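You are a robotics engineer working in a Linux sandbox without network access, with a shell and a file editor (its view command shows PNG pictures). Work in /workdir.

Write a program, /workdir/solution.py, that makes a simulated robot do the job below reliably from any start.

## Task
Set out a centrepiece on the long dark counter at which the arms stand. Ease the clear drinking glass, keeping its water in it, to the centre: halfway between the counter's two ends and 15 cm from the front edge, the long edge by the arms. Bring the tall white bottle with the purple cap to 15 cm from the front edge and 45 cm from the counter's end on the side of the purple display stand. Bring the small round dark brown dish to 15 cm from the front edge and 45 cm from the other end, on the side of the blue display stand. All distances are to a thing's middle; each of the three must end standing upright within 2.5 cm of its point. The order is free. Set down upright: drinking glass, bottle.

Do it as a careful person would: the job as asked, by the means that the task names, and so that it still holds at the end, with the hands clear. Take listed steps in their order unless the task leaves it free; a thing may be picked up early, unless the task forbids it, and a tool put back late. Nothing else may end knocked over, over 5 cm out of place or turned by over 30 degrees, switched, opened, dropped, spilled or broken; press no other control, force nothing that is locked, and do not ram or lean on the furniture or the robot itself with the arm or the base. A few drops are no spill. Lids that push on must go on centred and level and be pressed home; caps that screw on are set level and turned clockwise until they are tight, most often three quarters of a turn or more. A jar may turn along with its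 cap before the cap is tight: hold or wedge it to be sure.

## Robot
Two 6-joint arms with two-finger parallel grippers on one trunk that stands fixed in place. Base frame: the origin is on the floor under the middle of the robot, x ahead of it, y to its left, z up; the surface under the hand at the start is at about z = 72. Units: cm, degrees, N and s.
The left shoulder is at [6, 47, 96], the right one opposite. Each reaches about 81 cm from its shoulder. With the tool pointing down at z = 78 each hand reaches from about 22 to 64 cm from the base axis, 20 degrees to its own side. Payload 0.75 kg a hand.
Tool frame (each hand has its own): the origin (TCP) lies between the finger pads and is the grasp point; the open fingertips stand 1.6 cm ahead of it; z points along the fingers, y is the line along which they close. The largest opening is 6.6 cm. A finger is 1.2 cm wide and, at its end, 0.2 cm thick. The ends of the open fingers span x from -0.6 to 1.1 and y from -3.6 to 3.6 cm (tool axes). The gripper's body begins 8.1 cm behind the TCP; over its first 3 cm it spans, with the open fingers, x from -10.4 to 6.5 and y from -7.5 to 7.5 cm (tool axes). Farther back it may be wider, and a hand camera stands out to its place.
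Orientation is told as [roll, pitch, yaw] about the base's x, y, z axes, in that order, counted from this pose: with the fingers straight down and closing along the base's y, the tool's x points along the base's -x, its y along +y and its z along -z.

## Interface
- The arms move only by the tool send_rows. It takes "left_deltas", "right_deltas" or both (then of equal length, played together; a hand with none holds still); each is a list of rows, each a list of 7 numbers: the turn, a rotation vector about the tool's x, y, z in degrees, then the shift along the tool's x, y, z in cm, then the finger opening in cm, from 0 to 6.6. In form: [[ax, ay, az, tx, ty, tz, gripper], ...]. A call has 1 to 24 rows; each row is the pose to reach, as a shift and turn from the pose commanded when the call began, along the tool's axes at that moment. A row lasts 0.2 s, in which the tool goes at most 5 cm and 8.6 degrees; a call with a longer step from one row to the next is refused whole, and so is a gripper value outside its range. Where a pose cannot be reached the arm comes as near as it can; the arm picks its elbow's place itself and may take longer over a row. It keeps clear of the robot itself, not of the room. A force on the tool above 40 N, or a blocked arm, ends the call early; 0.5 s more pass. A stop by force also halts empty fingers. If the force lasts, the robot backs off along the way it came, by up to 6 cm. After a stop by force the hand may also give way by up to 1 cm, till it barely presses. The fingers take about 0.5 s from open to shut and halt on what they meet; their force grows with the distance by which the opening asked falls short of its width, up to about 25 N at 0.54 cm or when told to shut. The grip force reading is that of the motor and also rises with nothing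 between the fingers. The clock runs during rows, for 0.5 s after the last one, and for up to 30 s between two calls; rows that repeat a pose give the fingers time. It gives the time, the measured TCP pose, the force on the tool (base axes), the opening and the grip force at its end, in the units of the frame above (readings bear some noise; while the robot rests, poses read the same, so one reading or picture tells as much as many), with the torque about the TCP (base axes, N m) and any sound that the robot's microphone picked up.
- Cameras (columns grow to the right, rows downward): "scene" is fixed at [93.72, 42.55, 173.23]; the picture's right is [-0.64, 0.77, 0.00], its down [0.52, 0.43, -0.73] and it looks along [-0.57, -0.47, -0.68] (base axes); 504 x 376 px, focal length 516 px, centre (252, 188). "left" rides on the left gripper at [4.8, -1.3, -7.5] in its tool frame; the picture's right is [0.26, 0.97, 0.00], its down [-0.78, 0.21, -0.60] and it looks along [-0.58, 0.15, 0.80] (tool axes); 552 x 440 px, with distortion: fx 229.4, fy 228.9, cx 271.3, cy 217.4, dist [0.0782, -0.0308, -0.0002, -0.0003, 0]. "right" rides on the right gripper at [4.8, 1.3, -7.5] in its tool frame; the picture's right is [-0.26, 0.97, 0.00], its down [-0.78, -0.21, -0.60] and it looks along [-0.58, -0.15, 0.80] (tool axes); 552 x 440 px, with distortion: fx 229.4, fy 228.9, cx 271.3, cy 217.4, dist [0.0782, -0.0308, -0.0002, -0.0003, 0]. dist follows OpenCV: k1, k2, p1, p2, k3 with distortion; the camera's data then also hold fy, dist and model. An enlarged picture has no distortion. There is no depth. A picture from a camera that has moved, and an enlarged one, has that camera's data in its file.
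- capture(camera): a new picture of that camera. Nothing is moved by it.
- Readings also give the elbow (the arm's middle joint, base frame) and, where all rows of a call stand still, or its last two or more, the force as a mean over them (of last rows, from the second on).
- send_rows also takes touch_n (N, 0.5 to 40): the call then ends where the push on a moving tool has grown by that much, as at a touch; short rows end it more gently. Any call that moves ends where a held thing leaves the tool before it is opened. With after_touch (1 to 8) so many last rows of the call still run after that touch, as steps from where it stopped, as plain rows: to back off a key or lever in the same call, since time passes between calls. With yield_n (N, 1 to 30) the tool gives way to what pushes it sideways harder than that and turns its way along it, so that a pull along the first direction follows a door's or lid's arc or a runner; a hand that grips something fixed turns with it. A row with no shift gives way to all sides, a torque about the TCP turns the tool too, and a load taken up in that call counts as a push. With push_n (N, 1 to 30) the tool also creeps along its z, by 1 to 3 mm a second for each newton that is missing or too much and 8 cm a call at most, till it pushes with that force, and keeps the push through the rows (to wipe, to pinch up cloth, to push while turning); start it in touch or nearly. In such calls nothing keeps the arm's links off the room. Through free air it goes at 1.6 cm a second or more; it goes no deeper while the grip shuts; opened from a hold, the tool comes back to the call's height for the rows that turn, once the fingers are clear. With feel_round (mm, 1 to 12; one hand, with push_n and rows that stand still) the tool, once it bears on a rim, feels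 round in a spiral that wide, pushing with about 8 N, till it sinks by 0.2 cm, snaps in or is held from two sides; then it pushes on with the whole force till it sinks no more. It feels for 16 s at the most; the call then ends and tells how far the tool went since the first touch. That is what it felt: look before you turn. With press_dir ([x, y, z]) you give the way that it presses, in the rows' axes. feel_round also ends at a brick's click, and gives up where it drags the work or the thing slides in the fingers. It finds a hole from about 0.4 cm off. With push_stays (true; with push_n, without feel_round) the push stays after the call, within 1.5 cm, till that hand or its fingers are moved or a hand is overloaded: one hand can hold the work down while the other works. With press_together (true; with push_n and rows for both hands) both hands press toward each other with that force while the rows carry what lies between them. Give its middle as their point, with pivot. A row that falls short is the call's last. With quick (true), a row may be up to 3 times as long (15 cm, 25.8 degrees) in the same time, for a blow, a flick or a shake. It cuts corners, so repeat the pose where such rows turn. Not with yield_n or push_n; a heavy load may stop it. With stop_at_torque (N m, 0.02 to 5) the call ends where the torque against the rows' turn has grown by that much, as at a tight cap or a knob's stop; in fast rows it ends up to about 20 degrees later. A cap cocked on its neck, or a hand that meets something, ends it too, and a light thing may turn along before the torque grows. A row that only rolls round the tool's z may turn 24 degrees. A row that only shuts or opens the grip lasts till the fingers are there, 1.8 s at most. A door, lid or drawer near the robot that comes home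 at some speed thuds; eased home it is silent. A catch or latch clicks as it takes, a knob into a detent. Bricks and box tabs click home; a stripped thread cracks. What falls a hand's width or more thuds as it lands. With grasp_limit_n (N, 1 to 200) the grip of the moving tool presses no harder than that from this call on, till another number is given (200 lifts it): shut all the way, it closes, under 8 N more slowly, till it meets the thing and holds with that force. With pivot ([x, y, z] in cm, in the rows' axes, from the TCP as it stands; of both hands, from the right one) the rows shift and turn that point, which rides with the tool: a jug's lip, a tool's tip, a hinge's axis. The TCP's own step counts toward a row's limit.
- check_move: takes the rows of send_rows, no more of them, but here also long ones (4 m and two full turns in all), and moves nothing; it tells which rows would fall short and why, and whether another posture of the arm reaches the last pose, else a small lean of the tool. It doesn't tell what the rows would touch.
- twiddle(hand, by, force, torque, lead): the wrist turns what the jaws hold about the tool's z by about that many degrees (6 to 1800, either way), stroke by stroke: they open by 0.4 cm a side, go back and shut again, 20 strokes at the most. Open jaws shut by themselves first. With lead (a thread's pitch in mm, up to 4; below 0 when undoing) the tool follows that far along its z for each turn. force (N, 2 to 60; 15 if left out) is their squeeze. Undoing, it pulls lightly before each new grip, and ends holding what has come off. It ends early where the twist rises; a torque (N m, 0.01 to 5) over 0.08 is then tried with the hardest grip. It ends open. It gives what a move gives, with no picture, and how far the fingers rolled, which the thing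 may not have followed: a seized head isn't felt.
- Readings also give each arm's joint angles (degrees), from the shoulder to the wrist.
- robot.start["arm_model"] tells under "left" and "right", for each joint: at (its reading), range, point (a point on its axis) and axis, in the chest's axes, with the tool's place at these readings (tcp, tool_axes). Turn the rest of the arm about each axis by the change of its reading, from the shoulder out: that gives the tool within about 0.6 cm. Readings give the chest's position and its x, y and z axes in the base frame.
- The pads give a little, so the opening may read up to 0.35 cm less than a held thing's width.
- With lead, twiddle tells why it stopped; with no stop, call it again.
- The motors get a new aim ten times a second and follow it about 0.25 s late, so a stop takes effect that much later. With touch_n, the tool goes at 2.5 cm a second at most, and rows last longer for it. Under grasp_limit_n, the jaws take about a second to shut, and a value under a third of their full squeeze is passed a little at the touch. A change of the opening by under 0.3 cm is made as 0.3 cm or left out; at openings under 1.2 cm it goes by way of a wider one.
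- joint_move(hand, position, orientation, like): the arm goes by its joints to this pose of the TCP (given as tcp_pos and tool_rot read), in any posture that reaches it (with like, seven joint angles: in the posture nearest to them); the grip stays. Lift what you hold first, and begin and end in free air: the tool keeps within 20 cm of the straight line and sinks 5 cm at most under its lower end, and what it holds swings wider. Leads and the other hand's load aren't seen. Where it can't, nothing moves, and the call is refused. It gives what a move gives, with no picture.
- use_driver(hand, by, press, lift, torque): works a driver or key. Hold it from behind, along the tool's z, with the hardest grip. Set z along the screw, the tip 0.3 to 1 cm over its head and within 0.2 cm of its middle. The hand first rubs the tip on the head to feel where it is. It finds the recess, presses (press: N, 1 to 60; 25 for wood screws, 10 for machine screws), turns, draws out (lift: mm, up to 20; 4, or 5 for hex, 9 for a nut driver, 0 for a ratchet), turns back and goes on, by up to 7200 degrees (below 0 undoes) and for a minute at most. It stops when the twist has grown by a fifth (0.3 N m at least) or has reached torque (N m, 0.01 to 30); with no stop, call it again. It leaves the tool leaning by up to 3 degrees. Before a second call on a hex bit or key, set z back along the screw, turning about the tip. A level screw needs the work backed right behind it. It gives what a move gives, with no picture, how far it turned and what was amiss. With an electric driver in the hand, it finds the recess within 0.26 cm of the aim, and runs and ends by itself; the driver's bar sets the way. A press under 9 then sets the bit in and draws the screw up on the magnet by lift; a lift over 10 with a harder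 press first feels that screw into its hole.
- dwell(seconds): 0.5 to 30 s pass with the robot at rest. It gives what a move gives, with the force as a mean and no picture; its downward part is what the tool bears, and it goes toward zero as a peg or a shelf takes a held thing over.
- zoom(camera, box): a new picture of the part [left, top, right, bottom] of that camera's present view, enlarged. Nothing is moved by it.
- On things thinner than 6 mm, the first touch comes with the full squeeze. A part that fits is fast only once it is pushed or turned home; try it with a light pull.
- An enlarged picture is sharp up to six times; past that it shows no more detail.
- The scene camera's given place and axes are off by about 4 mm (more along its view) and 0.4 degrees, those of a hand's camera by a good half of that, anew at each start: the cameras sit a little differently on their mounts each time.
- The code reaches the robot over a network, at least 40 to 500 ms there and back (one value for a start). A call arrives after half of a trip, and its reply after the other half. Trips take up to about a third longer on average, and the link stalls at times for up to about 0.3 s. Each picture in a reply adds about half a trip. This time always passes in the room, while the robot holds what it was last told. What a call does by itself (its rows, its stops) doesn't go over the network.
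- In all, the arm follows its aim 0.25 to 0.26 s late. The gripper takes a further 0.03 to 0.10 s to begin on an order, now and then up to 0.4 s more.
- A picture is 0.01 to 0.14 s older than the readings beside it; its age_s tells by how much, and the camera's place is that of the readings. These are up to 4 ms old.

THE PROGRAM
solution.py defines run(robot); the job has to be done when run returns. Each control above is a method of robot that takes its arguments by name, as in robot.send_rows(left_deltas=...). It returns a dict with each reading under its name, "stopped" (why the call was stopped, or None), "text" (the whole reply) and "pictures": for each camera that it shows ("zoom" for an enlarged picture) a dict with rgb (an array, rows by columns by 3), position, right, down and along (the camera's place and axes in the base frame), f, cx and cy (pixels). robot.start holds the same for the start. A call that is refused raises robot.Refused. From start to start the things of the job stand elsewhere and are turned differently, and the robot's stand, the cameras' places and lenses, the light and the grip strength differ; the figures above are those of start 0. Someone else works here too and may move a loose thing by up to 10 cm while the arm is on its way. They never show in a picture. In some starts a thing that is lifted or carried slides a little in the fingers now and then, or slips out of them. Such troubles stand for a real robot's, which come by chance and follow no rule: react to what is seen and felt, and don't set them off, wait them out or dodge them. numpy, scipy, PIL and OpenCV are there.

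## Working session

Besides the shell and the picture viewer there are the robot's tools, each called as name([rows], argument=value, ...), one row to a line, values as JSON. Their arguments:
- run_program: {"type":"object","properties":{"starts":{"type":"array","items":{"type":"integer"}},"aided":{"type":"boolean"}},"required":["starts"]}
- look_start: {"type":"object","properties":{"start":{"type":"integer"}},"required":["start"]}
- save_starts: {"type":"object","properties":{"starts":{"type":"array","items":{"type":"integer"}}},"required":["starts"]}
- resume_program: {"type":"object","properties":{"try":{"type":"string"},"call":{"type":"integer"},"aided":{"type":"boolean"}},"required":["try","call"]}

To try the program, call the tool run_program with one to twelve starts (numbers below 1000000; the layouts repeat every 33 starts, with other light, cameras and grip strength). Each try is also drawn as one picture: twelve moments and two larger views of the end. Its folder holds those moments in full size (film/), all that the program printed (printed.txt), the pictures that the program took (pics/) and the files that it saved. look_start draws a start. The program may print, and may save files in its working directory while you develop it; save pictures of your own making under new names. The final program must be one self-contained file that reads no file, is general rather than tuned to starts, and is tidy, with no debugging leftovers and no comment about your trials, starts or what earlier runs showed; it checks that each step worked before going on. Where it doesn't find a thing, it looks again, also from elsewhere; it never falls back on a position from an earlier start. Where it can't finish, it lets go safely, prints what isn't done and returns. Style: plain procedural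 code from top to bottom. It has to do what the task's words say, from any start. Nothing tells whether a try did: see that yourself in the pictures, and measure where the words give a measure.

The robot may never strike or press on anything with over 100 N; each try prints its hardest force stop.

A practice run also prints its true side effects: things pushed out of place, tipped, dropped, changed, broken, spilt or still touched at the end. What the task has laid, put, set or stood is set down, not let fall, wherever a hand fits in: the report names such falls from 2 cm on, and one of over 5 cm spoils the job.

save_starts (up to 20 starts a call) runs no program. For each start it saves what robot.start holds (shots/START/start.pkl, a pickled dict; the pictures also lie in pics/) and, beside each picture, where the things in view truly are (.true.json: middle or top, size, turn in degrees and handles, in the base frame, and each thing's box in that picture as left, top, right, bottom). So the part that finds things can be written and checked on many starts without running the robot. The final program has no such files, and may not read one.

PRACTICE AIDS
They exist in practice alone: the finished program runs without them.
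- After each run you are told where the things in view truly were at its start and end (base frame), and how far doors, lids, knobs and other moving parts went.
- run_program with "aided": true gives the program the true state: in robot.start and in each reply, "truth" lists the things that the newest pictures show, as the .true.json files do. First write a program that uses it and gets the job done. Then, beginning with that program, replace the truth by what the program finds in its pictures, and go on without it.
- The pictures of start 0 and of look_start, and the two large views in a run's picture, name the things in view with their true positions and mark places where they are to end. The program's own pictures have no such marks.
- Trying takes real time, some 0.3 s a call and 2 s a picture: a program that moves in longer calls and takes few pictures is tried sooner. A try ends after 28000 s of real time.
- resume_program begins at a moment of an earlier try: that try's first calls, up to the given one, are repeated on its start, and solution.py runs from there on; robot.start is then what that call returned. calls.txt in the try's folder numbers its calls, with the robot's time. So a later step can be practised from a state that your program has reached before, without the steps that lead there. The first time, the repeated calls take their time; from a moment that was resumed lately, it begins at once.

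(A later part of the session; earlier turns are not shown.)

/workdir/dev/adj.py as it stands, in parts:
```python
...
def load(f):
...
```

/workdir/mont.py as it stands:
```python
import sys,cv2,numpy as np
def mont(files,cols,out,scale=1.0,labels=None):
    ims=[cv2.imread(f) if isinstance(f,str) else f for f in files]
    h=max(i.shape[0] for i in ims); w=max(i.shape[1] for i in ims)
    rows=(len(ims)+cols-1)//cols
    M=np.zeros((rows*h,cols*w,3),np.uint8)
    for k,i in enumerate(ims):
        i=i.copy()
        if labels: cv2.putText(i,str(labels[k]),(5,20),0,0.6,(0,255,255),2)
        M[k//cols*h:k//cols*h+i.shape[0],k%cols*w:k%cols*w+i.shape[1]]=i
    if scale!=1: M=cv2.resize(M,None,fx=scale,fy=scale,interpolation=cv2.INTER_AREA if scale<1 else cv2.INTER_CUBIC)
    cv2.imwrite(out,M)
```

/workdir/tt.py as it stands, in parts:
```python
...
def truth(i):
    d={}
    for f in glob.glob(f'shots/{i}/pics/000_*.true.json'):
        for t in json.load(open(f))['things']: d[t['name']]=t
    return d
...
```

View /workdir/v/z.png

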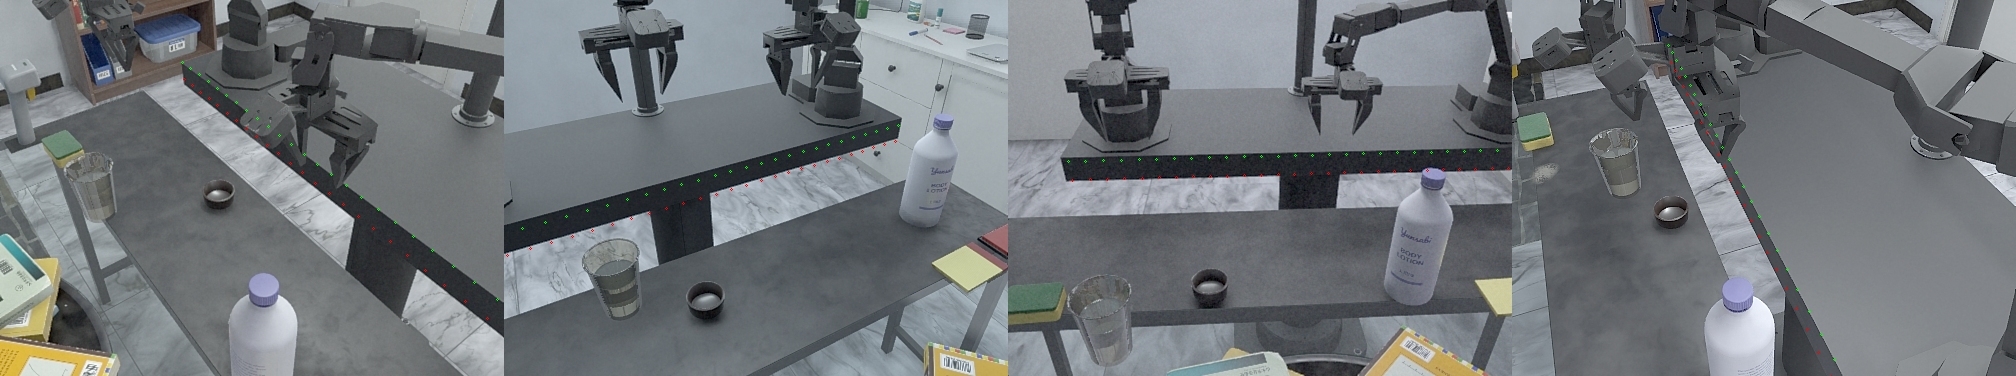

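```bash
cd /workdir; ls; ls dev runs; cat dev/base.py; cat dev/vis.py
```

```text
dev
mont.py
pics
runs
shots
solution.py
start0
tt.py
v
dev:
adj.py
all005.pkl
base.py
cover.py
e1.py
e2.py
e3.py
ev1.py
glob1.py
glob2.py
glob3.py
reg.py
reg2.py
ring.py
ring2.py
sfm.py
vis.py
vis0.py

runs:
002_start14
003_start13
004_start0
004_start2
004_start5
005_start34
005_start36
005_start37
005_start39
005_start40
005_start41
005_start42
005_start44
005_start47
005_start49
005_start50
005_start51
import numpy as np, cv2, pickle
from scipy.spatial.transform import Rotation as Rot
R0=np.diag([-1.,1,-1])
SH={'left':np.array([6,47,96.]),'right':np.array([6,-47,96.])}
S={}
LOG=[]
def ori(yaw,tilt=0,az=None):
    az=yaw if az is None else az
    ax=np.array([np.sin(np.radians(az)),-np.cos(np.radians(az)),0])
    return Rot.from_rotvec(ax*np.radians(tilt)).as_matrix()@Rot.from_euler('z',yaw,degrees=True).as_matrix()@R0
def pose(h):
    r=S['r']
    return np.array(r[h+'_tcp_pos']),Rot.from_euler('xyz',r[h+'_tool_rot'],degrees=True).as_matrix()@R0
def init(robot):
    S['robot']=robot;S['r']=robot.start;S['g']={'left':6.6,'right':6.6}
def show(h,tag=''):
    r=S['r']
    print(tag,'t',r['time_s'],r[h+'_tcp_pos'],r[h+'_tool_rot'],'F',r[h+'_force'],'gap',r[h+'_finger_gap'],r[h+'_grasp_force'],'q',r[h+'_joint angles'],r['stopped'] or '')
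def move(h,p=None,R=None,g=None,step=3.,astep=8.,**kw):
    p0,Rm=pose(h)
    p=p0 if p is None else np.array(p,float); R=Rm if R is None else R
    if g is not None: S['g'][h]=g
    while True:
        p0,Rm=pose(h)
        dt=Rm.T@(p-p0); dr=Rot.from_matrix(Rm.T@R).as_rotvec(degrees=True)
        n=int(max(1,np.ceil(np.linalg.norm(dt)/step),np.ceil(np.linalg.norm(dr)/astep)))
        rows=[list(dr*k/n)+list(dt*k/n)+[S['g'][h]] for k in range(1,min(n,24)+1)]
        S['r']=S['robot'].send_rows(**{h+'_deltas':[[float(x) for x in r] for r in rows]},**kw)
        if n<=24 or S['r']['stopped']: break
    return S['r']
def grip(h,g,**kw):
    S['g'][h]=g
    S['r']=S['robot'].send_rows(**{h+'_deltas':[[0,0,0,0,0,0,g]]*3},**kw)
def snap(cam,tag='',box=None):
    r=S['robot'].capture(camera=cam) if box is None else S['robot'].zoom(camera=cam,box=box)
    p=dict(r['pictures'][cam if box is None else 'zoom']); p['cam']=cam;p['tag']=tag
    p['truth']=r.get('truth'); p['read']={k:v for k,v in S['r'].items() if k not in('pictures','truth','text')}
    LOG.append(p); return p
def things(t):
    t=t['things'] if isinstance(t,dict) else t
    return {x['name']:x for x in t}
def tru(name):
    for c in ('scene','left','right'):
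        d=things(S['robot'].capture(camera=c)['truth'])
        if name in d: return d[name]
def save():
    pickle.dump(LOG,open('log.pkl','wb'))
import pickle,glob,sys,itertools
import numpy as np, cv2
from scipy.spatial.transform import Rotation as Rot
from scipy.optimize import least_squares
sys.path.insert(0,'..')
from mont import mont
R0=np.diag([-1.,1,-1]); TOP=72.
FINGER=np.array([[-0.6,0,1.7],[1.2,0,1.7],[1.2,0.4,1.7],[-1.6,0,-7],[2.0,0,-3],[2.0,9,-3],[-1.6,9,-7]])
def project(v,P):
    q=(np.asarray(P)-v['C'])@v['R'].T@v['K'].T
    return q[...,:2]/np.maximum(q[...,2:],1e-3)
def mkview(p):
    K=np.array([[p['f'],0,p['cx']],[0,p.get('fy',p['f']),p['cy']],[0,0,1]])
    rgb=p['rgb']; ok=np.ones(rgb.shape[:2],np.uint8)
    if 'dist' in p:
        rgb=cv2.undistort(rgb,K,p['dist']); ok=cv2.undistort(ok,K,p['dist'])
    v=dict(K=K,C=np.array(p['position']),R=np.array([p['right'],p['down'],p['along']]),rgb=rgb,cam=p['cam'],tag=p.get('tag'))
    if p['cam']!='scene':
        r=p['read'];h=p['cam']
        Rt=Rot.from_euler('xyz',r[h+'_tool_rot'],degrees=True).as_matrix()@R0
        for s in(1,-1):
            P=(FINGER+[0,r[h+'_finger_gap']/2,0])*[1,s,1]
            uv=project(v,P@Rt.T+r[h+'_tcp_pos'])
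            cv2.fillConvexPoly(ok,cv2.convexHull(uv.astype(np.int32)),0)
    v['ok']=cv2.erode(ok,np.ones((9,9),np.uint8),borderValue=0)>0
    return v
def rays(v,uv):
    d=np.concatenate([uv,np.ones(uv.shape[:-1]+(1,))],-1)@np.linalg.inv(v['K']).T@v['R']
    return d/np.linalg.norm(d,axis=-1,keepdims=True)
def on_plane(v,uv,z=TOP):
    d=rays(v,uv)
    return (v['C']+d*(z-v['C'][2])/np.minimum(d[...,2:],-1e-3))[...,:2]
def edge_points(v):
    g=np.log(v['rgb'].mean(2).astype(np.float32)+12)
    g=cv2.GaussianBlur(g,(0,0),1.0)
    gx,gy=cv2.Sobel(g,cv2.CV_32F,1,0)/8,cv2.Sobel(g,cv2.CV_32F,0,1)/8
    mag=np.hypot(gx,gy)
    r,c=np.nonzero((mag>0.025)&v['ok'])
    uv=np.c_[c,r].astype(float); n=np.c_[gx[r,c],gy[r,c]]/mag[r,c,None]
    at=lambda im,k: map_coordinates(im,(uv+k*n).T[::-1],order=1,mode='nearest')
    a,b,cc=at(mag,-1),at(mag,0),at(mag,1)
    inner=np.array([at(g,-k) for k in (4,6,8,10,12)])
    mid=project(v,np.array([[x,v['C'][1]+y,TOP] for x in range(30,50,2) for y in range(-40,40,2)])).astype(int)
    mid=mid[(mid>=0).all(1)&(mid<g.shape[::-1]).all(1)]
    mid=mid[v['ok'][mid[:,1],mid[:,0]]]
    tone=np.median(g[mid[:,1],mid[:,0]]) if len(mid) else 4.2
    keep=(b>a)&(b>=cc)&(np.ptp(inner,axis=0)<np.minimum(0.2,3*b))&(np.abs(inner.mean(0)-tone)<0.5)&(at(g,4)>inner.max(0)+0.1)
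    uv=uv+n*(0.5*(a-cc)/np.minimum(a-2*b+cc,-1e-9))[:,None]+0.5*0
    return uv[keep],n[keep]
from scipy.ndimage import map_coordinates
OUT=np.array([[-1.,0],[1,0],[0,1],[0,-1]])
def edge_lines(v,expected,slack):
    uv,n=edge_points(v)
    xy=on_plane(v,uv); t=on_plane(v,uv+0.5*n@[[0,1],[-1,0]])-xy
    out=on_plane(v,uv+0.5*n)-xy
    t/=np.linalg.norm(t,axis=1)[:,None]
    far=np.linalg.norm(xy-v['C'][:2],axis=1)
    res=[]
    for side in range(4):
        pick=(np.abs(t@OUT[side])<0.35)&(((out-t*(out*t).sum(1)[:,None])@OUT[side])>0)&(far<75)
        tol=0.1*(far**2+(v['C'][2]-TOP)**2)/(v['C'][2]-TOP)
        pick&=(xy@OUT.T<expected+slack+tol[:,None]).all(1)&(xy@OUT[side]>expected[side]-slack[side]-tol)
        U,N=uv[pick],n[pick]; lines=[]
        while len(U)>=25 and len(lines)<3:
            near=(np.abs(N@U.T-(N*U).sum(1)[:,None])<2)&(N@N.T>0.95)
            inl=near[near.sum(1).argmax()]
            for _ in range(4):
                m=U[inl].mean(0); nn=np.linalg.svd(U[inl]-m,full_matrices=False)[2][1]
                inl2=(np.abs((U-m)@nn)<1.0)&(np.abs(N@nn)>0.9)
                if inl2.sum()<3: break
                inl=inl2
            if inl.sum()<25: break
            d=nn@[[0,1],[-1,0]]; s=(U[inl]-m)@d
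            lines.append(dict(side=side,n=inl.sum(),uv=m+np.outer([-s.std(),s.std()],d),pts=U[inl]))
            rest=np.abs((U-m)@nn)>2.5
            U,N=U[rest],N[rest]
        res.append(lines)
    return res
```

```bash
cd /workdir; cat dev/adj.py; cat dev/ring.py; cat dev/ring2.py; cat dev/glob3.py; cat mont.py
```

```text
from vis import *
SH={'left':np.array([6,47,96.]),'right':np.array([6,-47,96.])}
def arm_turn(v,e):
    az=np.arctan2(*(v['W']-SH[v['cam']])[1::-1])
    return Rot.from_euler('z',az).apply(e)
PAR=dict(k=0,sag=0.35,sv=0.45,sp=0.25)
def lever(v): return v['C']-(v['T']+PAR['k']*(v['T']-v['W'])/20)
def adjust(V):
    sv,sp=PAR['sv'],PAR['sp'];LV=np.array([lever(v) for v in V])
    exp=np.array([-24,55,60,64.]);slack=np.array([7,7,12,12.])
    Ls=[dict(l,k=k) for k,v in enumerate(V) for ls in edge_lines(v,exp,slack) for l in ls]
    k=np.array([l['k'] for l in Ls]);side=np.array([l['side'] for l in Ls]);cnt=np.array([l['n'] for l in Ls])
    D=np.array([rays(V[l['k']],l['uv']) for l in Ls]); C=np.array([v['C'] for v in V])
    arm=np.array([v['cam']=='right' for v in V]).astype(int)
    Az=Rot.from_euler('z',[np.arctan2(*(v['W']-SH[v['cam']])[1::-1]) for v in V])
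    def miss(x):
        own=x[11:].reshape(-1,6)
        E=Rot.from_rotvec(Az.apply(x[5:11].reshape(2,3)[arm])+own[:,:3],degrees=True).as_matrix()
        out=Rot.from_euler('z',x[4],degrees=True).apply(np.c_[OUT,np.zeros(4)])[side]
        P=out*x[side,None]+[0,0,TOP]
        n=np.cross(P-(C+own[:,3:]+np.einsum('vij,vj->vi',E,LV)-LV-[0,0,PAR['sag']])[k],np.cross(out,[0,0,1]));n/=np.linalg.norm(n,axis=1)[:,None]
        return np.einsum('li,lij,lpj->lp',n,E[k],D)*229
    w=np.sqrt(cnt/(cnt+100))
    def res(x,sc):
        m=miss(x); r2=(m**2).sum(1,keepdims=True)+1e-9
        m=m*np.sqrt(np.log1p(r2/sc**2)/r2)*w[:,None]*4
        return np.r_[m.ravel(),x[4]/3,x[5:11]/2.5,(x[11:].reshape(-1,6)/np.repeat([sv,sp],3)).ravel(),(x[:4]-exp)/30]
    x=np.zeros(11+6*len(V)); x[:4]=exp
    for s in range(4):
        o=[on_plane(V[l['k']],l['uv']).mean(0)@OUT[s] for l in Ls if l['side']==s]
        if o: x[s]=np.median(np.repeat(o,cnt[side==s]))
    for sc in (12,5,2,1):
        f=least_squares(res,x,args=(sc,),max_nfev=30); x=f.x
    sd=np.sqrt(np.diag(np.linalg.inv(f.jac.T@f.jac)))
    return x,sd,Ls,miss(x)
def load(f):
    M=pickle.load(open(f,'rb')); V=[]
    for p in M:
        v=mkview(p); v['truth']=p.get('truth')
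        if p['cam']!='scene':
            r=p['read'];h=p['cam'];Rt=Rot.from_euler('xyz',r[h+'_tool_rot'],degrees=True).as_matrix()@R0
            v['W']=r[h+'_tcp_pos']-20*Rt[:,2];v['T']=np.array(r[h+'_tcp_pos'])
        V.append(v)
    return V
if __name__=='__main__':
  np.set_printoptions(precision=2,suppress=True,linewidth=200)
  for f in sorted(glob.glob('../runs/004*/log.pkl')):
    V=load(f)[:20]
    t=V[0]['truth']; t=[x for x in (t['things'] if isinstance(t,dict) else t) if x['name']=='table top'][0]['top']
    xf=round(t[0]-35.7); tr=np.array([-xf,xf+31,t[1]+62,62-t[1]])
    for sel in ('0123456789','13489','139','134'):
        W=[v for v in V if v['tag'] in sel]
        x,sd,Ls,m=adjust(W)
        print(f[8:18],sel,'err',x[:4]-tr,'yaw',x[4].round(2),'sd',sd[:5],'e',x[5:11],'inl',(np.abs(m).max(1)<1).sum(),len(m))
from ev1 import *
def top_view(v,im,lo,size,px,z):
    H=v['K']@v['R']@np.array([[0,px,lo[0]-v['C'][0]],[px,0,lo[1]-v['C'][1]],[0,0,z-v['C'][2]]])
    out=cv2.warpPerspective(im,H,(size[1],size[0]),flags=cv2.INTER_LINEAR|cv2.WARP_INVERSE_MAP)
    r,c=np.ogrid[:size[0],:size[1]]
    out[H[2,0]*c+H[2,1]*r+H[2,2]<1]=0
    return out
def calibrated(V):
    x,sd,Ls,m=adjust(V[:14])
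    own=x[11:].reshape(-1,6)
    for k,v in enumerate(V):
        if v['cam']=='scene': continue
        e=arm_turn(v,x[5:11].reshape(2,3)[int(v['cam']=='right')])
        v['R0']=v['R'];v['C0']=v['C']
        lv=lever(v)
        if k<14: e=e+own[k,:3]; v['C']=v['C']+own[k,3:]
        v['C']=v['C']+Rot.from_rotvec(e,degrees=True).apply(lv)-lv-[0,0,PAR['sag']]
        v['R']=v['R']@Rot.from_rotvec(e,degrees=True).as_matrix().T
    return x
if __name__=='__main__':
    ims=[];ALL=[]
    for f in sorted(glob.glob('../runs/005*/log.pkl')):
        V=load(f);x=calibrated(V);T=truth(V);ALL.append((f,V,x,T))
    pickle.dump(ALL,open('all005.pkl','wb'))
    for name,z,W in(('drinking glass',84.4,7),('small dish',75.3,5.2),('bottle cap',97.1,3.5)):
      for tag in ('far','near'):
        for f,V,x,T in ALL:
            for v in V:
                if v['tag']==name+' '+tag:
                    im=top_view(v,(255*(v['rgb'][:,:,::-1]/255.)**0.7).astype(np.uint8),np.array(T[name]['centre'][:2])-W,(160,160),W/80,z)
                    cv2.drawMarker(im,(80,80),(0,255,0),0,8);ims.append(im)
    mont(ims,12,'../v/z.png')
from ring import *
def purple(rgb):
    h,s,val=cv2.split(cv2.cvtColor(cv2.GaussianBlur(rgb,(0,0),1).astype(np.float32)/255,cv2.COLOR_RGB2HSV))
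    return np.clip((32-np.abs(h-248))/10,0,1)*np.clip((s-0.14)/0.08,0,1)*np.clip((val-0.15)/0.1,0,1)
def prep(v):
    if 'g' not in v:
        v['g']=np.log(v['rgb'].mean(2).astype(np.float32)+12); v['p']=purple(v['rgb']); v['okf']=v['ok'].astype(np.float32)
def ring_map(v,lo,size,px,z,R,w,g0=0.05,chan='g',sig=1.0):
    prep(v)
    m=int((R+3*w)/px)+1
    lo=np.asarray(lo)-m*px; sz=(size[0]+2*m,size[1]+2*m)
    g=cv2.GaussianBlur(top_view(v,v[chan],lo,sz,px,z),(0,0),sig); ok=top_view(v,v['okf'],lo,sz,px,z)
    gr,gc=np.gradient(g,px)
    a,b,e=[cv2.GaussianBlur(t,(0,0),w/px) for t in (gr*gr-gc*gc,2*gr*gc,gr*gr+gc*gc)]
    n=ok/(e+g0**2)
    r,c=np.mgrid[-m:m+1,-m:m+1]*px; ph=2*np.arctan2(c,r)
    k=np.exp(-0.5*((np.hypot(r,c)-R)/w)**2);k/=k.sum()
    f=lambda im,k: cv2.filter2D(im.astype(np.float32),-1,k.astype(np.float32))[m:-m,m:-m]
    return f(a*n,k*np.cos(ph))+f(b*n,k*np.sin(ph)), f(ok,k)
def fit(v,guess,rings,span,w,dzs,**kw):
    px=rings[0][1]/40;n=int(span/px);best=(-1,)
    for dz in dzs:
        c=v['C'][:2]+(guess-v['C'][:2])*(v['C'][2]-rings[0][0]-dz)/(v['C'][2]-rings[0][0])
        lo=c-n*px
        S=[ring_map(v,lo,(2*n+1,2*n+1),px,z+dz,R,w,**kw) for z,R in rings]
        s=sum(a for a,b in S)/np.maximum(sum(b for a,b in S),0.5*len(S))
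        i=np.unravel_index(s.argmax(),s.shape)
        if s[i]>best[0]: best=(s[i],*(lo+px*np.array(i)),dz)
    return np.array(best)
if __name__=='__main__':
    ALL=pickle.load(open('all005.pkl','rb'))
    for name,rings,w in(('drinking glass',[(84.35,4.38)],0.1),('small dish',[(75.3,3.15)],0.1),('bottle cap',[(97.1,1.75)],0.06)):
        print(name)
        for f,V,x,T in ALL:
            o=[]
            for v in V:
                if v['tag'].startswith(name):
                    t=np.array(T[name]['centre'][:2])
                    b=fit(v,t,rings,3,w,np.arange(-2,2.1,0.2),g0=0.1);b[1:3]-=t;o.append(b)
            print(f[17:19],*o)
from ring2 import *
import time
ALL=pickle.load(open('all005.pkl','rb'))
lo=np.array([14,-78.]);px=0.2;size=(300,730)
R=np.mgrid[:size[0],:size[1]].transpose(1,2,0)*px+lo
def disc(r,px=px):
    m=int(r/px)+1;a,b=np.mgrid[-m:m+1,-m:m+1]*px
    k=(np.hypot(a,b)<=r).astype(np.float32);return k/k.sum()
def ring2(v,lo,size,px,z,R,w,g0,lam,sig=0.7):
    prep(v)
    m=int(R/px)+3
    lo=np.asarray(lo)-m*px; sz=(size[0]+2*m,size[1]+2*m)
    g=cv2.GaussianBlur(top_view(v,v['g'],lo,sz,px,z),(0,0),sig); ok=top_view(v,v['okf'],lo,sz,px,z)
    gr,gc=np.gradient(g,np.float32(px))
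    a,b,e=[cv2.GaussianBlur(t,(0,0),w/px) for t in (gr*gr-gc*gc,2*gr*gc,gr*gr+gc*gc)]
    n=ok/(e+g0**2);a*=n;b*=n
    s=np.zeros((8,)+size,np.float32);k=np.zeros_like(s)
    for j in range(64):
        ph=j*np.pi/32;r,c=m+round(R/px*np.cos(ph)),m+round(R/px*np.sin(ph));cut=np.s_[r:r+size[0],c:c+size[1]]
        s[j//8]+=a[cut]*float(np.cos(2*ph))+b[cut]*float(np.sin(2*ph));k[j//8]+=ok[cut]
    s/=k+1e-3;tot=k.sum(0)+1e-3
    mean=(s*k).sum(0)/tot;sd=np.sqrt(((s-mean)**2*k).sum(0)/tot)
    return mean,sd,tot/64
if __name__=='__main__':
  name='drinking glass'
  for w,g0,sig in ((0.15,0.08,0.7),(0.15,0.04,0.7),(0.2,0.05,0.4)):
    res={}
    for f,V,x,T in ALL:
        t=np.array(T[name]['centre'][:2]);d=np.linalg.norm(R-t,axis=2)
        M=[]
        for v in V[:15]:
            A=ring2(v,lo,size,px,84.35,4.4,w,g0,0,sig);B=ring2(v,lo,size,px,80.6,3.2,w,g0,0,sig)
            dist=np.linalg.norm(R-v['C'][:2],axis=2)/(v['C'][2]-84)
            M.append((A,B,np.clip((A[2]-0.5)/0.3,0,1)*np.clip((2.5-dist),0,1)))
        for lam,wb in ((0,0),(0.7,0),(0.7,0.35),(0,0.35)):
            num=den=0
            for A,B,wt in M:
                s=((A[0]-lam*A[1])*(1-wb)+wb*(B[0]-lam*B[1])*B[2])*(wt>0)
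                num=num+cv2.dilate(s,(disc(0.7)>0).astype(np.uint8))*wt;den=den+wt
            S=cv2.GaussianBlur(num/(den+1),(0,0),2)
            res.setdefault((lam,wb),[]).append((S[d<1.5].max(),S[d>5].max()))
    for k,r in res.items(): r=np.array(r);print(w,g0,sig,k,'true',r[:,0].min(),r[:,0].mean(),'false',r[:,1].max(),r[:,1].mean(),'ratio',np.sort(r[:,0]/r[:,1])[:3])
import sys,cv2,numpy as np
def mont(files,cols,out,scale=1.0,labels=None):
    ims=[cv2.imread(f) if isinstance(f,str) else f for f in files]
    h=max(i.shape[0] for i in ims); w=max(i.shape[1] for i in ims)
    rows=(len(ims)+cols-1)//cols
    M=np.zeros((rows*h,cols*w,3),np.uint8)
    for k,i in enumerate(ims):
        i=i.copy()
        if labels: cv2.putText(i,str(labels[k]),(5,20),0,0.6,(0,255,255),2)
        M[k//cols*h:k//cols*h+i.shape[0],k%cols*w:k%cols*w+i.shape[1]]=i
    if scale!=1: M=cv2.resize(M,None,fx=scale,fy=scale,interpolation=cv2.INTER_AREA if scale<1 else cv2.INTER_CUBIC)
    cv2.imwrite(out,M)
```

```bash
cd /workdir; cat dev/ev1.py; echo ------; cat dev/e3.py; echo -----; cat dev/cover.py; echo ----; cat tt.py; nproc; free -g; python -c "import cv2,scipy,numpy;print(cv2.__version__,scipy.__version__,numpy.__version__)"
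```

```text
from adj import *
np.set_printoptions(precision=2,suppress=True,linewidth=200)
def things(t):
    return {x['name']:x for x in (t['things'] if isinstance(t,dict) else t)}
def truth(V):
    d={}
    for v in V: d.update(things(v['truth']))
    return d
if __name__=='__main__':
  A={}
  for f in sorted(glob.glob('../runs/005*/log.pkl')):
    V=load(f)[:14]
    t=truth(V)['table top']['top']
    xf=round(t[0]-35.7); tr=np.array([-xf,xf+30,t[1]+62,62-t[1]])
    for sel in ('abcdefg','abdeg','bdefg'):
        W=[v for v in V if v['tag'] in sel]
        x,sd,Ls,m=adjust(W)
        A.setdefault(sel,[]).append(np.r_[x[:4]-tr,x[4]])
        if len(sel)==7: print(f[8:19],'err',x[:4]-tr,'yaw',x[4].round(2),'sd',sd[:5],'e',x[5:11],'inl',(np.abs(m).max(1)<1).sum(),len(m))
  for s in A: print(s,np.mean(A[s],0),np.std(A[s],0),np.abs(A[s]).max(0))
------
def move2(T,step=4.5):
    D={}
    for h,(p,R) in T.items():
        p0,Rm=pose(h); D[h]=np.r_[Rot.from_matrix(Rm.T@R).as_rotvec(degrees=True),Rm.T@(np.array(p)-p0)]
    n=int(max(max(np.ceil(np.linalg.norm(d[:3])/8.2),np.ceil(np.linalg.norm(d[3:])/step),1) for d in D.values()))
    S['r']=S['robot'].send_rows(**{h+'_deltas':[[float(x) for x in d*k/n]+[6.6] for k in range(1,n+1)] for h,d in D.items()})
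    if S['r']['stopped']: print(S['r']['stopped'])
def run(robot):
    init(robot)
    move2({h:([*pose(h)[0][:2],max(102,pose(h)[0][2])],pose(h)[1]) for h in SH})
    for tag,(p,yaw,tilt) in dict(a=((32,30,107),0,0),b=((38,25,108),-90,25),c=((34,35,108),0,28),d=((38,24,106),90,0),e=((38,42,108),90,0),f=((30,32,107),45,0),g=((30,47,110),0,0)).items():
        move2({h:(np.array(p)*[1,s,1],ori(yaw*s,tilt)) for h,s in (('left',1),('right',-1))})
        for h in SH: snap(h,tag)
    snap('scene','s')
    for name,h,z,off in (('bottle cap','left',96.5,0),('drinking glass','right',83.3,4.3),('small dish','right',75.5,3.1)):
        t=tru(name) or things(robot.start['truth'])[name]
        c=np.array(t['centre']); az=np.degrees(np.arctan2(*(c-SH[h])[1::-1]))
        d=np.linalg.norm((c-SH[h])[:2])
        R=ori(az,15 if d<50 else 35)
        q=c+R[:,1]*off; q[2]=z
        a=q-R[:,2]*13
        move(h,[a[0],a[1],max(a[2],102)],R,step=4.5)
        move(h,a,R); snap(h,name+' far')
        if name!='small dish':
            move(h,q-R[:,2]*5,R); snap(h,name+' near')
        move(h,[*pose(h)[0][:2],103],step=4.5)
        if h=='left': move(h,[30,47,110],ori(0),step=4.5)
    save()
-----
from ring2 import *
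from base import ori
ALL=pickle.load(open('all005.pkl','rb'))
f,V,x,T=ALL[0]
v0=[v for v in V if v['cam']=='left'][0]
M=pickle.load(open(f,'rb'));r=M[0]['read'];Rt=Rot.from_euler('xyz',r['left_tool_rot'],degrees=True).as_matrix()@R0
Rc=v0['R0']@Rt; Cc=Rt.T@(v0['C0']-r['left_tcp_pos'])
def vis(p,yaw,tilt,G,z,rad,far):
    R=ori(yaw,tilt);v=dict(K=v0['K'],R=Rc@R.T,C=np.array(p)+R@Cc)
    a=np.arange(8)*np.pi/4
    P=np.dstack([G[:,None,0]+rad*np.cos(a),G[:,None,1]+rad*np.sin(a),np.full((len(G),8),z)])
    uv=project(v,P);ins=(uv>0).all(2)&(uv<[551,439]).all(2);uv=np.where(ins[...,None],uv,0).astype(int)
    s=(86-P[...,2])/(v['C'][2]-P[...,2]); hid=(s>0)&(P[...,0]+s*(v['C'][0]-P[...,0])<17.5)
    return ((ins&~hid&v0['ok'][uv[...,1],uv[...,0]]).mean(1)>0.74)&(np.linalg.norm(G-v['C'][:2],axis=1)<far*(v['C'][2]-z))
Gb=np.mgrid[22:63:2.,-4:55:2.].reshape(2,-1).T;Gg=np.mgrid[22:72:2.,0:70:2.].reshape(2,-1).T
def cov(*a): return np.r_[vis(*a,Gb,97,1.8,2.5),vis(*a,Gg,84.4,4.4,1.6),vis(*a,Gg,75.2,3.2,1.6)]
C=[((x,y,z),yaw,t) for x in(24,30,38,45) for y in(12,20,28,36,46,54) for z in(108,116,122) for yaw in(-90,-60,-30,0,30,60) for t in(0,15,30)]
C=[c for c in C if 25<np.linalg.norm(np.array(c[0])-20*ori(*c[1:])[:,2]-SH['left'])<56 and c[0][2]-c[2]*0.4<117]
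A=np.array([cov(*c) for c in C]).astype(float)
base=[((38,25,108),-90,25),((38,24,106),90,0),((38,42,108),90,0),((30,47,110),0,0)]
n0=sum(cov(*c).astype(float) for c in base);sel=[]
cost=lambda n:(0.3**n).mean(-1)
for k in range(4):
    sel.append(0)
    for it in range(3):
        for j in range(len(sel)):
            n=n0+sum(A[i] for m,i in enumerate(sel) if m!=j);sel[j]=cost(n+A).argmin()
    n=n0+A[sel].sum(0);a,b=len(Gb),len(Gb)+len(Gg)
    print([C[i] for i in sel],[(np.round((q==0).mean(),2),np.round((q<=1).mean(),2)) for q in (n[:a],n[a:b],n[b:])])
# base plate: triangulate from scene pictures is done by overlay
ims=[]
for i in (1,2,14,18):
    p=dict(pickle.load(open(f'../shots/{i}/start.pkl','rb'))['pictures']['scene'],cam='scene');v=mkview(p);im=(255*(v['rgb'][:,:,::-1]/255.)**0.6).astype(np.uint8).copy()
    for xx,z,c in((17.5,82,(0,255,0)),(17.5,77,(0,0,255))):
        for y in range(-60,61,4): cv2.circle(im,tuple(project(v,[xx,y,z]).astype(int)),1,c)
    ims.append(im)
mont(ims,4,'../v/z.png')
----
import json,pickle,sys,glob
def truth(i):
    d={}
    for f in glob.glob(f'shots/{i}/pics/000_*.true.json'):
        for t in json.load(open(f))['things']: d[t['name']]=t
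    return d
if __name__=='__main__':
  for i in sorted(int(x.split('/')[1]) for x in glob.glob('shots/*')):
    d=truth(i); s=pickle.load(open(f'shots/{i}/start.pkl','rb'))
    print(i,'table',d['table top']['top'],d['table top']['size'],d['table top']['yaw'],'L',s['left_tcp_pos'],'R',s['right_tcp_pos'], 'cam',s['pictures']['scene']['position'],s['pictures']['scene']['f'])
    print('    ',' | '.join(f"{k} {v['centre']} {v.get('size','')}" for k,v in d.items() if k not in('table top','bottle cap','barcode scanner trigger') and 'centre' in v))
2
               total        used        free      shared  buff/cache   available
Mem:               3           0           3           0           0           3
Swap:              0           0           0
4.12.0 1.16.1 2.3.5
```

View /workdir/start0/pics/000_scene.png

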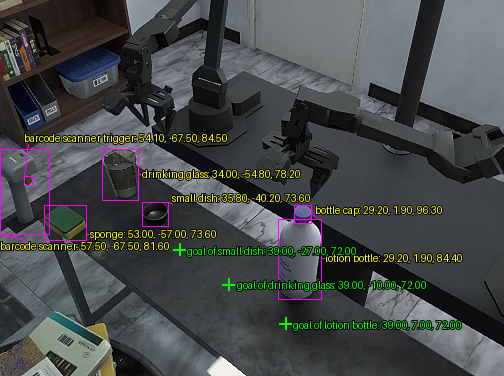

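```bash
cd /workdir; python - <<'E'
from tt import *
for i in range(20):
    d=truth(i); s=pickle.load(open(f'shots/{i}/start.pkl','rb'))
    t=d['table top']['top']
    g=lambda n: [round(x) for x in d[n]['centre'][:2]] if n in d else None
    print(i,'xf',round(t[0]-35.7),'yc',t[1],'glass',g('drinking glass'),'dish',g('small dish'),'bottle',g('lotion bottle'),'sponge',g('sponge'),'scan',g('barcode scanner'),'L',[round(x) for x in s['left_tcp_pos']],'R',[round(x) for x in s['right_tcp_pos']])
names={}
for i in range(20):
    for k,v in truth(i).items(): names.setdefault(k,v)
for k,v in names.items(): print(k,{a:b for a,b in v.items() if a not in('name','box')})
E
```

```text
0 xf 24 yc -10.0 glass [34, -55] dish [36, -40] bottle [29, 2] sponge [53, -57] scan [58, -68] L [29, 0, 103] R [30, -42, 99]
1 xf 24 yc -10.0 glass [54, -33] dish [33, -21] bottle [50, 17] sponge [53, -57] scan [58, -68] L [34, 8, 102] R [43, -36, 103]
2 xf 29 yc 0.0 glass [37, -23] dish [44, -10] bottle [43, 44] sponge None scan None L [32, 16, 105] R [27, -12, 107]
3 xf 24 yc 0.0 glass [34, -40] dish [30, -19] bottle [32, 33] sponge [53, -47] scan None L [28, 8, 106] R [37, -19, 101]
4 xf 24 yc -10.0 glass [40, -62] dish [35, -25] bottle [30, 17] sponge [53, -57] scan [58, -68] L [29, 2, 107] R [34, -43, 104]
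5 xf 19 yc -5.0 glass [49, -40] dish [41, -18] bottle [39, 32] sponge [48, -52] scan [52, -62] L [34, 8, 102] R [45, -35, 103]
6 xf 24 yc -5.0 glass [47, -32] dish [36, -18] bottle [34, 14] sponge [53, -52] scan [58, -62] L [34, 8, 99] R [43, -25, 99]
7 xf 29 yc 0.0 glass [41, -48] dish [36, -34] bottle [51, 24] sponge [58, -47] scan [62, -58] L [28, 7, 104] R [39, -29, 103]
8 xf 19 yc -5.0 glass [33, -61] dish [32, -35] bottle [24, 16] sponge [48, -52] scan [52, -62] L [29, -4, 95] R [36, -37, 105]
9 xf 19 yc -10.0 glass [42, -42] dish [24, -40] bottle [24, 18] sponge [48, -57] scan [52, -68] L [29, -2, 95] R [31, -42, 105]
10 xf 29 yc -10.0 glass [34, -43] dish [39, -23] bottle [45, 14] sponge [58, -57] scan [62, -68] L [29, 4, 105] R [40, -32, 100]
11 xf 29 yc -10.0 glass [50, -36] dish [38, -40] bottle [39, 9] sponge None scan None L [29, 1, 106] R [32, -34, 106]
12 xf 24 yc -10.0 glass [30, -59] dish [32, -31] bottle [41, 15] sponge [53, -57] scan [58, -68] L [29, -2, 95] R [37, -45, 98]
13 xf 24 yc -5.0 glass [38, -52] dish [30, -35] bottle [35, 22] sponge [53, -52] scan [58, -62] L [35, 2, 100] R [33, -33, 98]
14 xf 24 yc -10.0 glass [63, -42] dish [51, -26] bottle [52, 10] sponge [53, -57] scan [58, -68] L [29, 0, 95] R [45, -39, 102]
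15 xf 24 yc -10.0 glass [45, -43] dish [43, -30] bottle [32, 11] sponge [53, -57] scan None L [35, 4, 100] R [35, -30, 100]
16 xf 24 yc 0.0 glass [52, -23] dish [31, -17] bottle [41, 35] sponge [53, -47] scan None L [33, 12, 105] R [39, -16, 98]
17 xf 24 yc 0.0 glass [42, -43] dish [33, -11] bottle [50, 26] sponge None scan None L [34, 10, 104] R [31, -17, 105]
18 xf 24 yc 0.0 glass [37, -22] dish [30, -10] bottle [29, 27] sponge None scan None L [26, 12, 107] R [33, -12, 99]
19 xf 24 yc -10.0 glass [37, -45] dish [35, -26] bottle [30, 6] sponge None scan None L [29, -1, 100] R [29, -34, 106]
drinking glass {'centre': [34.0, -54.8, 78.2], 'size': [9.2, 9.0, 12.5], 'yaw': -102.0, 'tilt': 0, 'foot_top_z': [72.0, 84.5]}
table top {'top': [59.7, -10.0, 72.0], 'size': [123.0, 70.5], 'yaw': -90.0}
lotion bottle {'centre': [29.2, 1.9, 84.4], 'size': [8.8, 8.8, 24.8], 'yaw': 170.0, 'tilt': 0, 'foot_top_z': [72.0, 96.8]}
small dish {'centre': [35.8, -40.2, 73.6], 'size': [6.8, 6.6, 3.3], 'yaw': 27.0, 'tilt': 0, 'foot_top_z': [72.0, 75.3]}
bottle cap {'centre': [29.2, 1.9, 96.3], 'size': [3.6, 3.6, 1.6], 'yaw': 170.0, 'tilt': 0, 'foot_top_z': [95.5, 97.1]}
sponge {'centre': [53.0, -57.0, 73.6], 'corners': [[56.2, -61.3, 72.3], [55.7, -52.4, 72.3], [49.8, -52.7, 72.3], [50.2, -61.6, 74.9]], 'top_z': 75.2}
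barcode scanner trigger {'centre': [54.1, -67.5, 84.5], 'handles': [[53.3, -67.5, 84.0]], 'moves': 'turns', 'axis': [0.0, -1.0, 0.0], 'pivot': [54.7, -67.5, 86.4], 'now': -0.0, 'shut_open': [0.0, 12.0]}
barcode scanner {'centre': [57.5, -67.5, 81.6], 'size': [6.6, 11.5, 19.3], 'yaw': -90.0, 'tilt': 0, 'foot_top_z': [72.0, 91.3], 'handles': [[57.8, -67.5, 79.5]]}
slip pad {'centre': [54.8, 30.0, 72.4], 'size': [8.5, 12.5, 0.8], 'yaw': 2.0, 'tilt': 0, 'foot_top_z': [72.0, 72.8]}
back half of the business basics paperback {'centre': [76.7, -16.5, 77.7], 'handles': [[78.3, -24.8, 77.7]], 'moves': 'turns', 'axis': [-0.98, -0.18, 0.0], 'pivot': [75.3, -8.3, 77.1], 'now': -0.0, 'shut_open': [0.0, 178.0]}
back half of the hundred years paperback {'centre': [74.9, -16.3, 75.3], 'handles': [[71.0, -23.2, 75.3]], 'moves': 'turns', 'axis': [-0.87, 0.49, 0.0], 'pivot': [78.8, -9.4, 74.6], 'now': -0.0, 'shut_open': [0.0, 178.0]}
hundred years paperback {'centre': [79.9, -16.3, 74.0], 'size': [15.9, 22.5, 1.2], 'yaw': -120.0, 'tilt': 0, 'foot_top_z': [73.4, 74.7]}
```

```bash
cd /workdir; python - <<'E'
import pickle,sys
sys.path.insert(0,'dev')
from mont import mont
import numpy as np
M=pickle.load(open('runs/005_start34/log.pkl','rb'))
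mont([(255*(p['rgb'][:,:,::-1]/255.)**0.75).astype(np.uint8) for p in M],5,'v/z.png',0.6,[p['cam'][0]+' '+p['tag'] for p in M])
E
```

```text
(no output)
```

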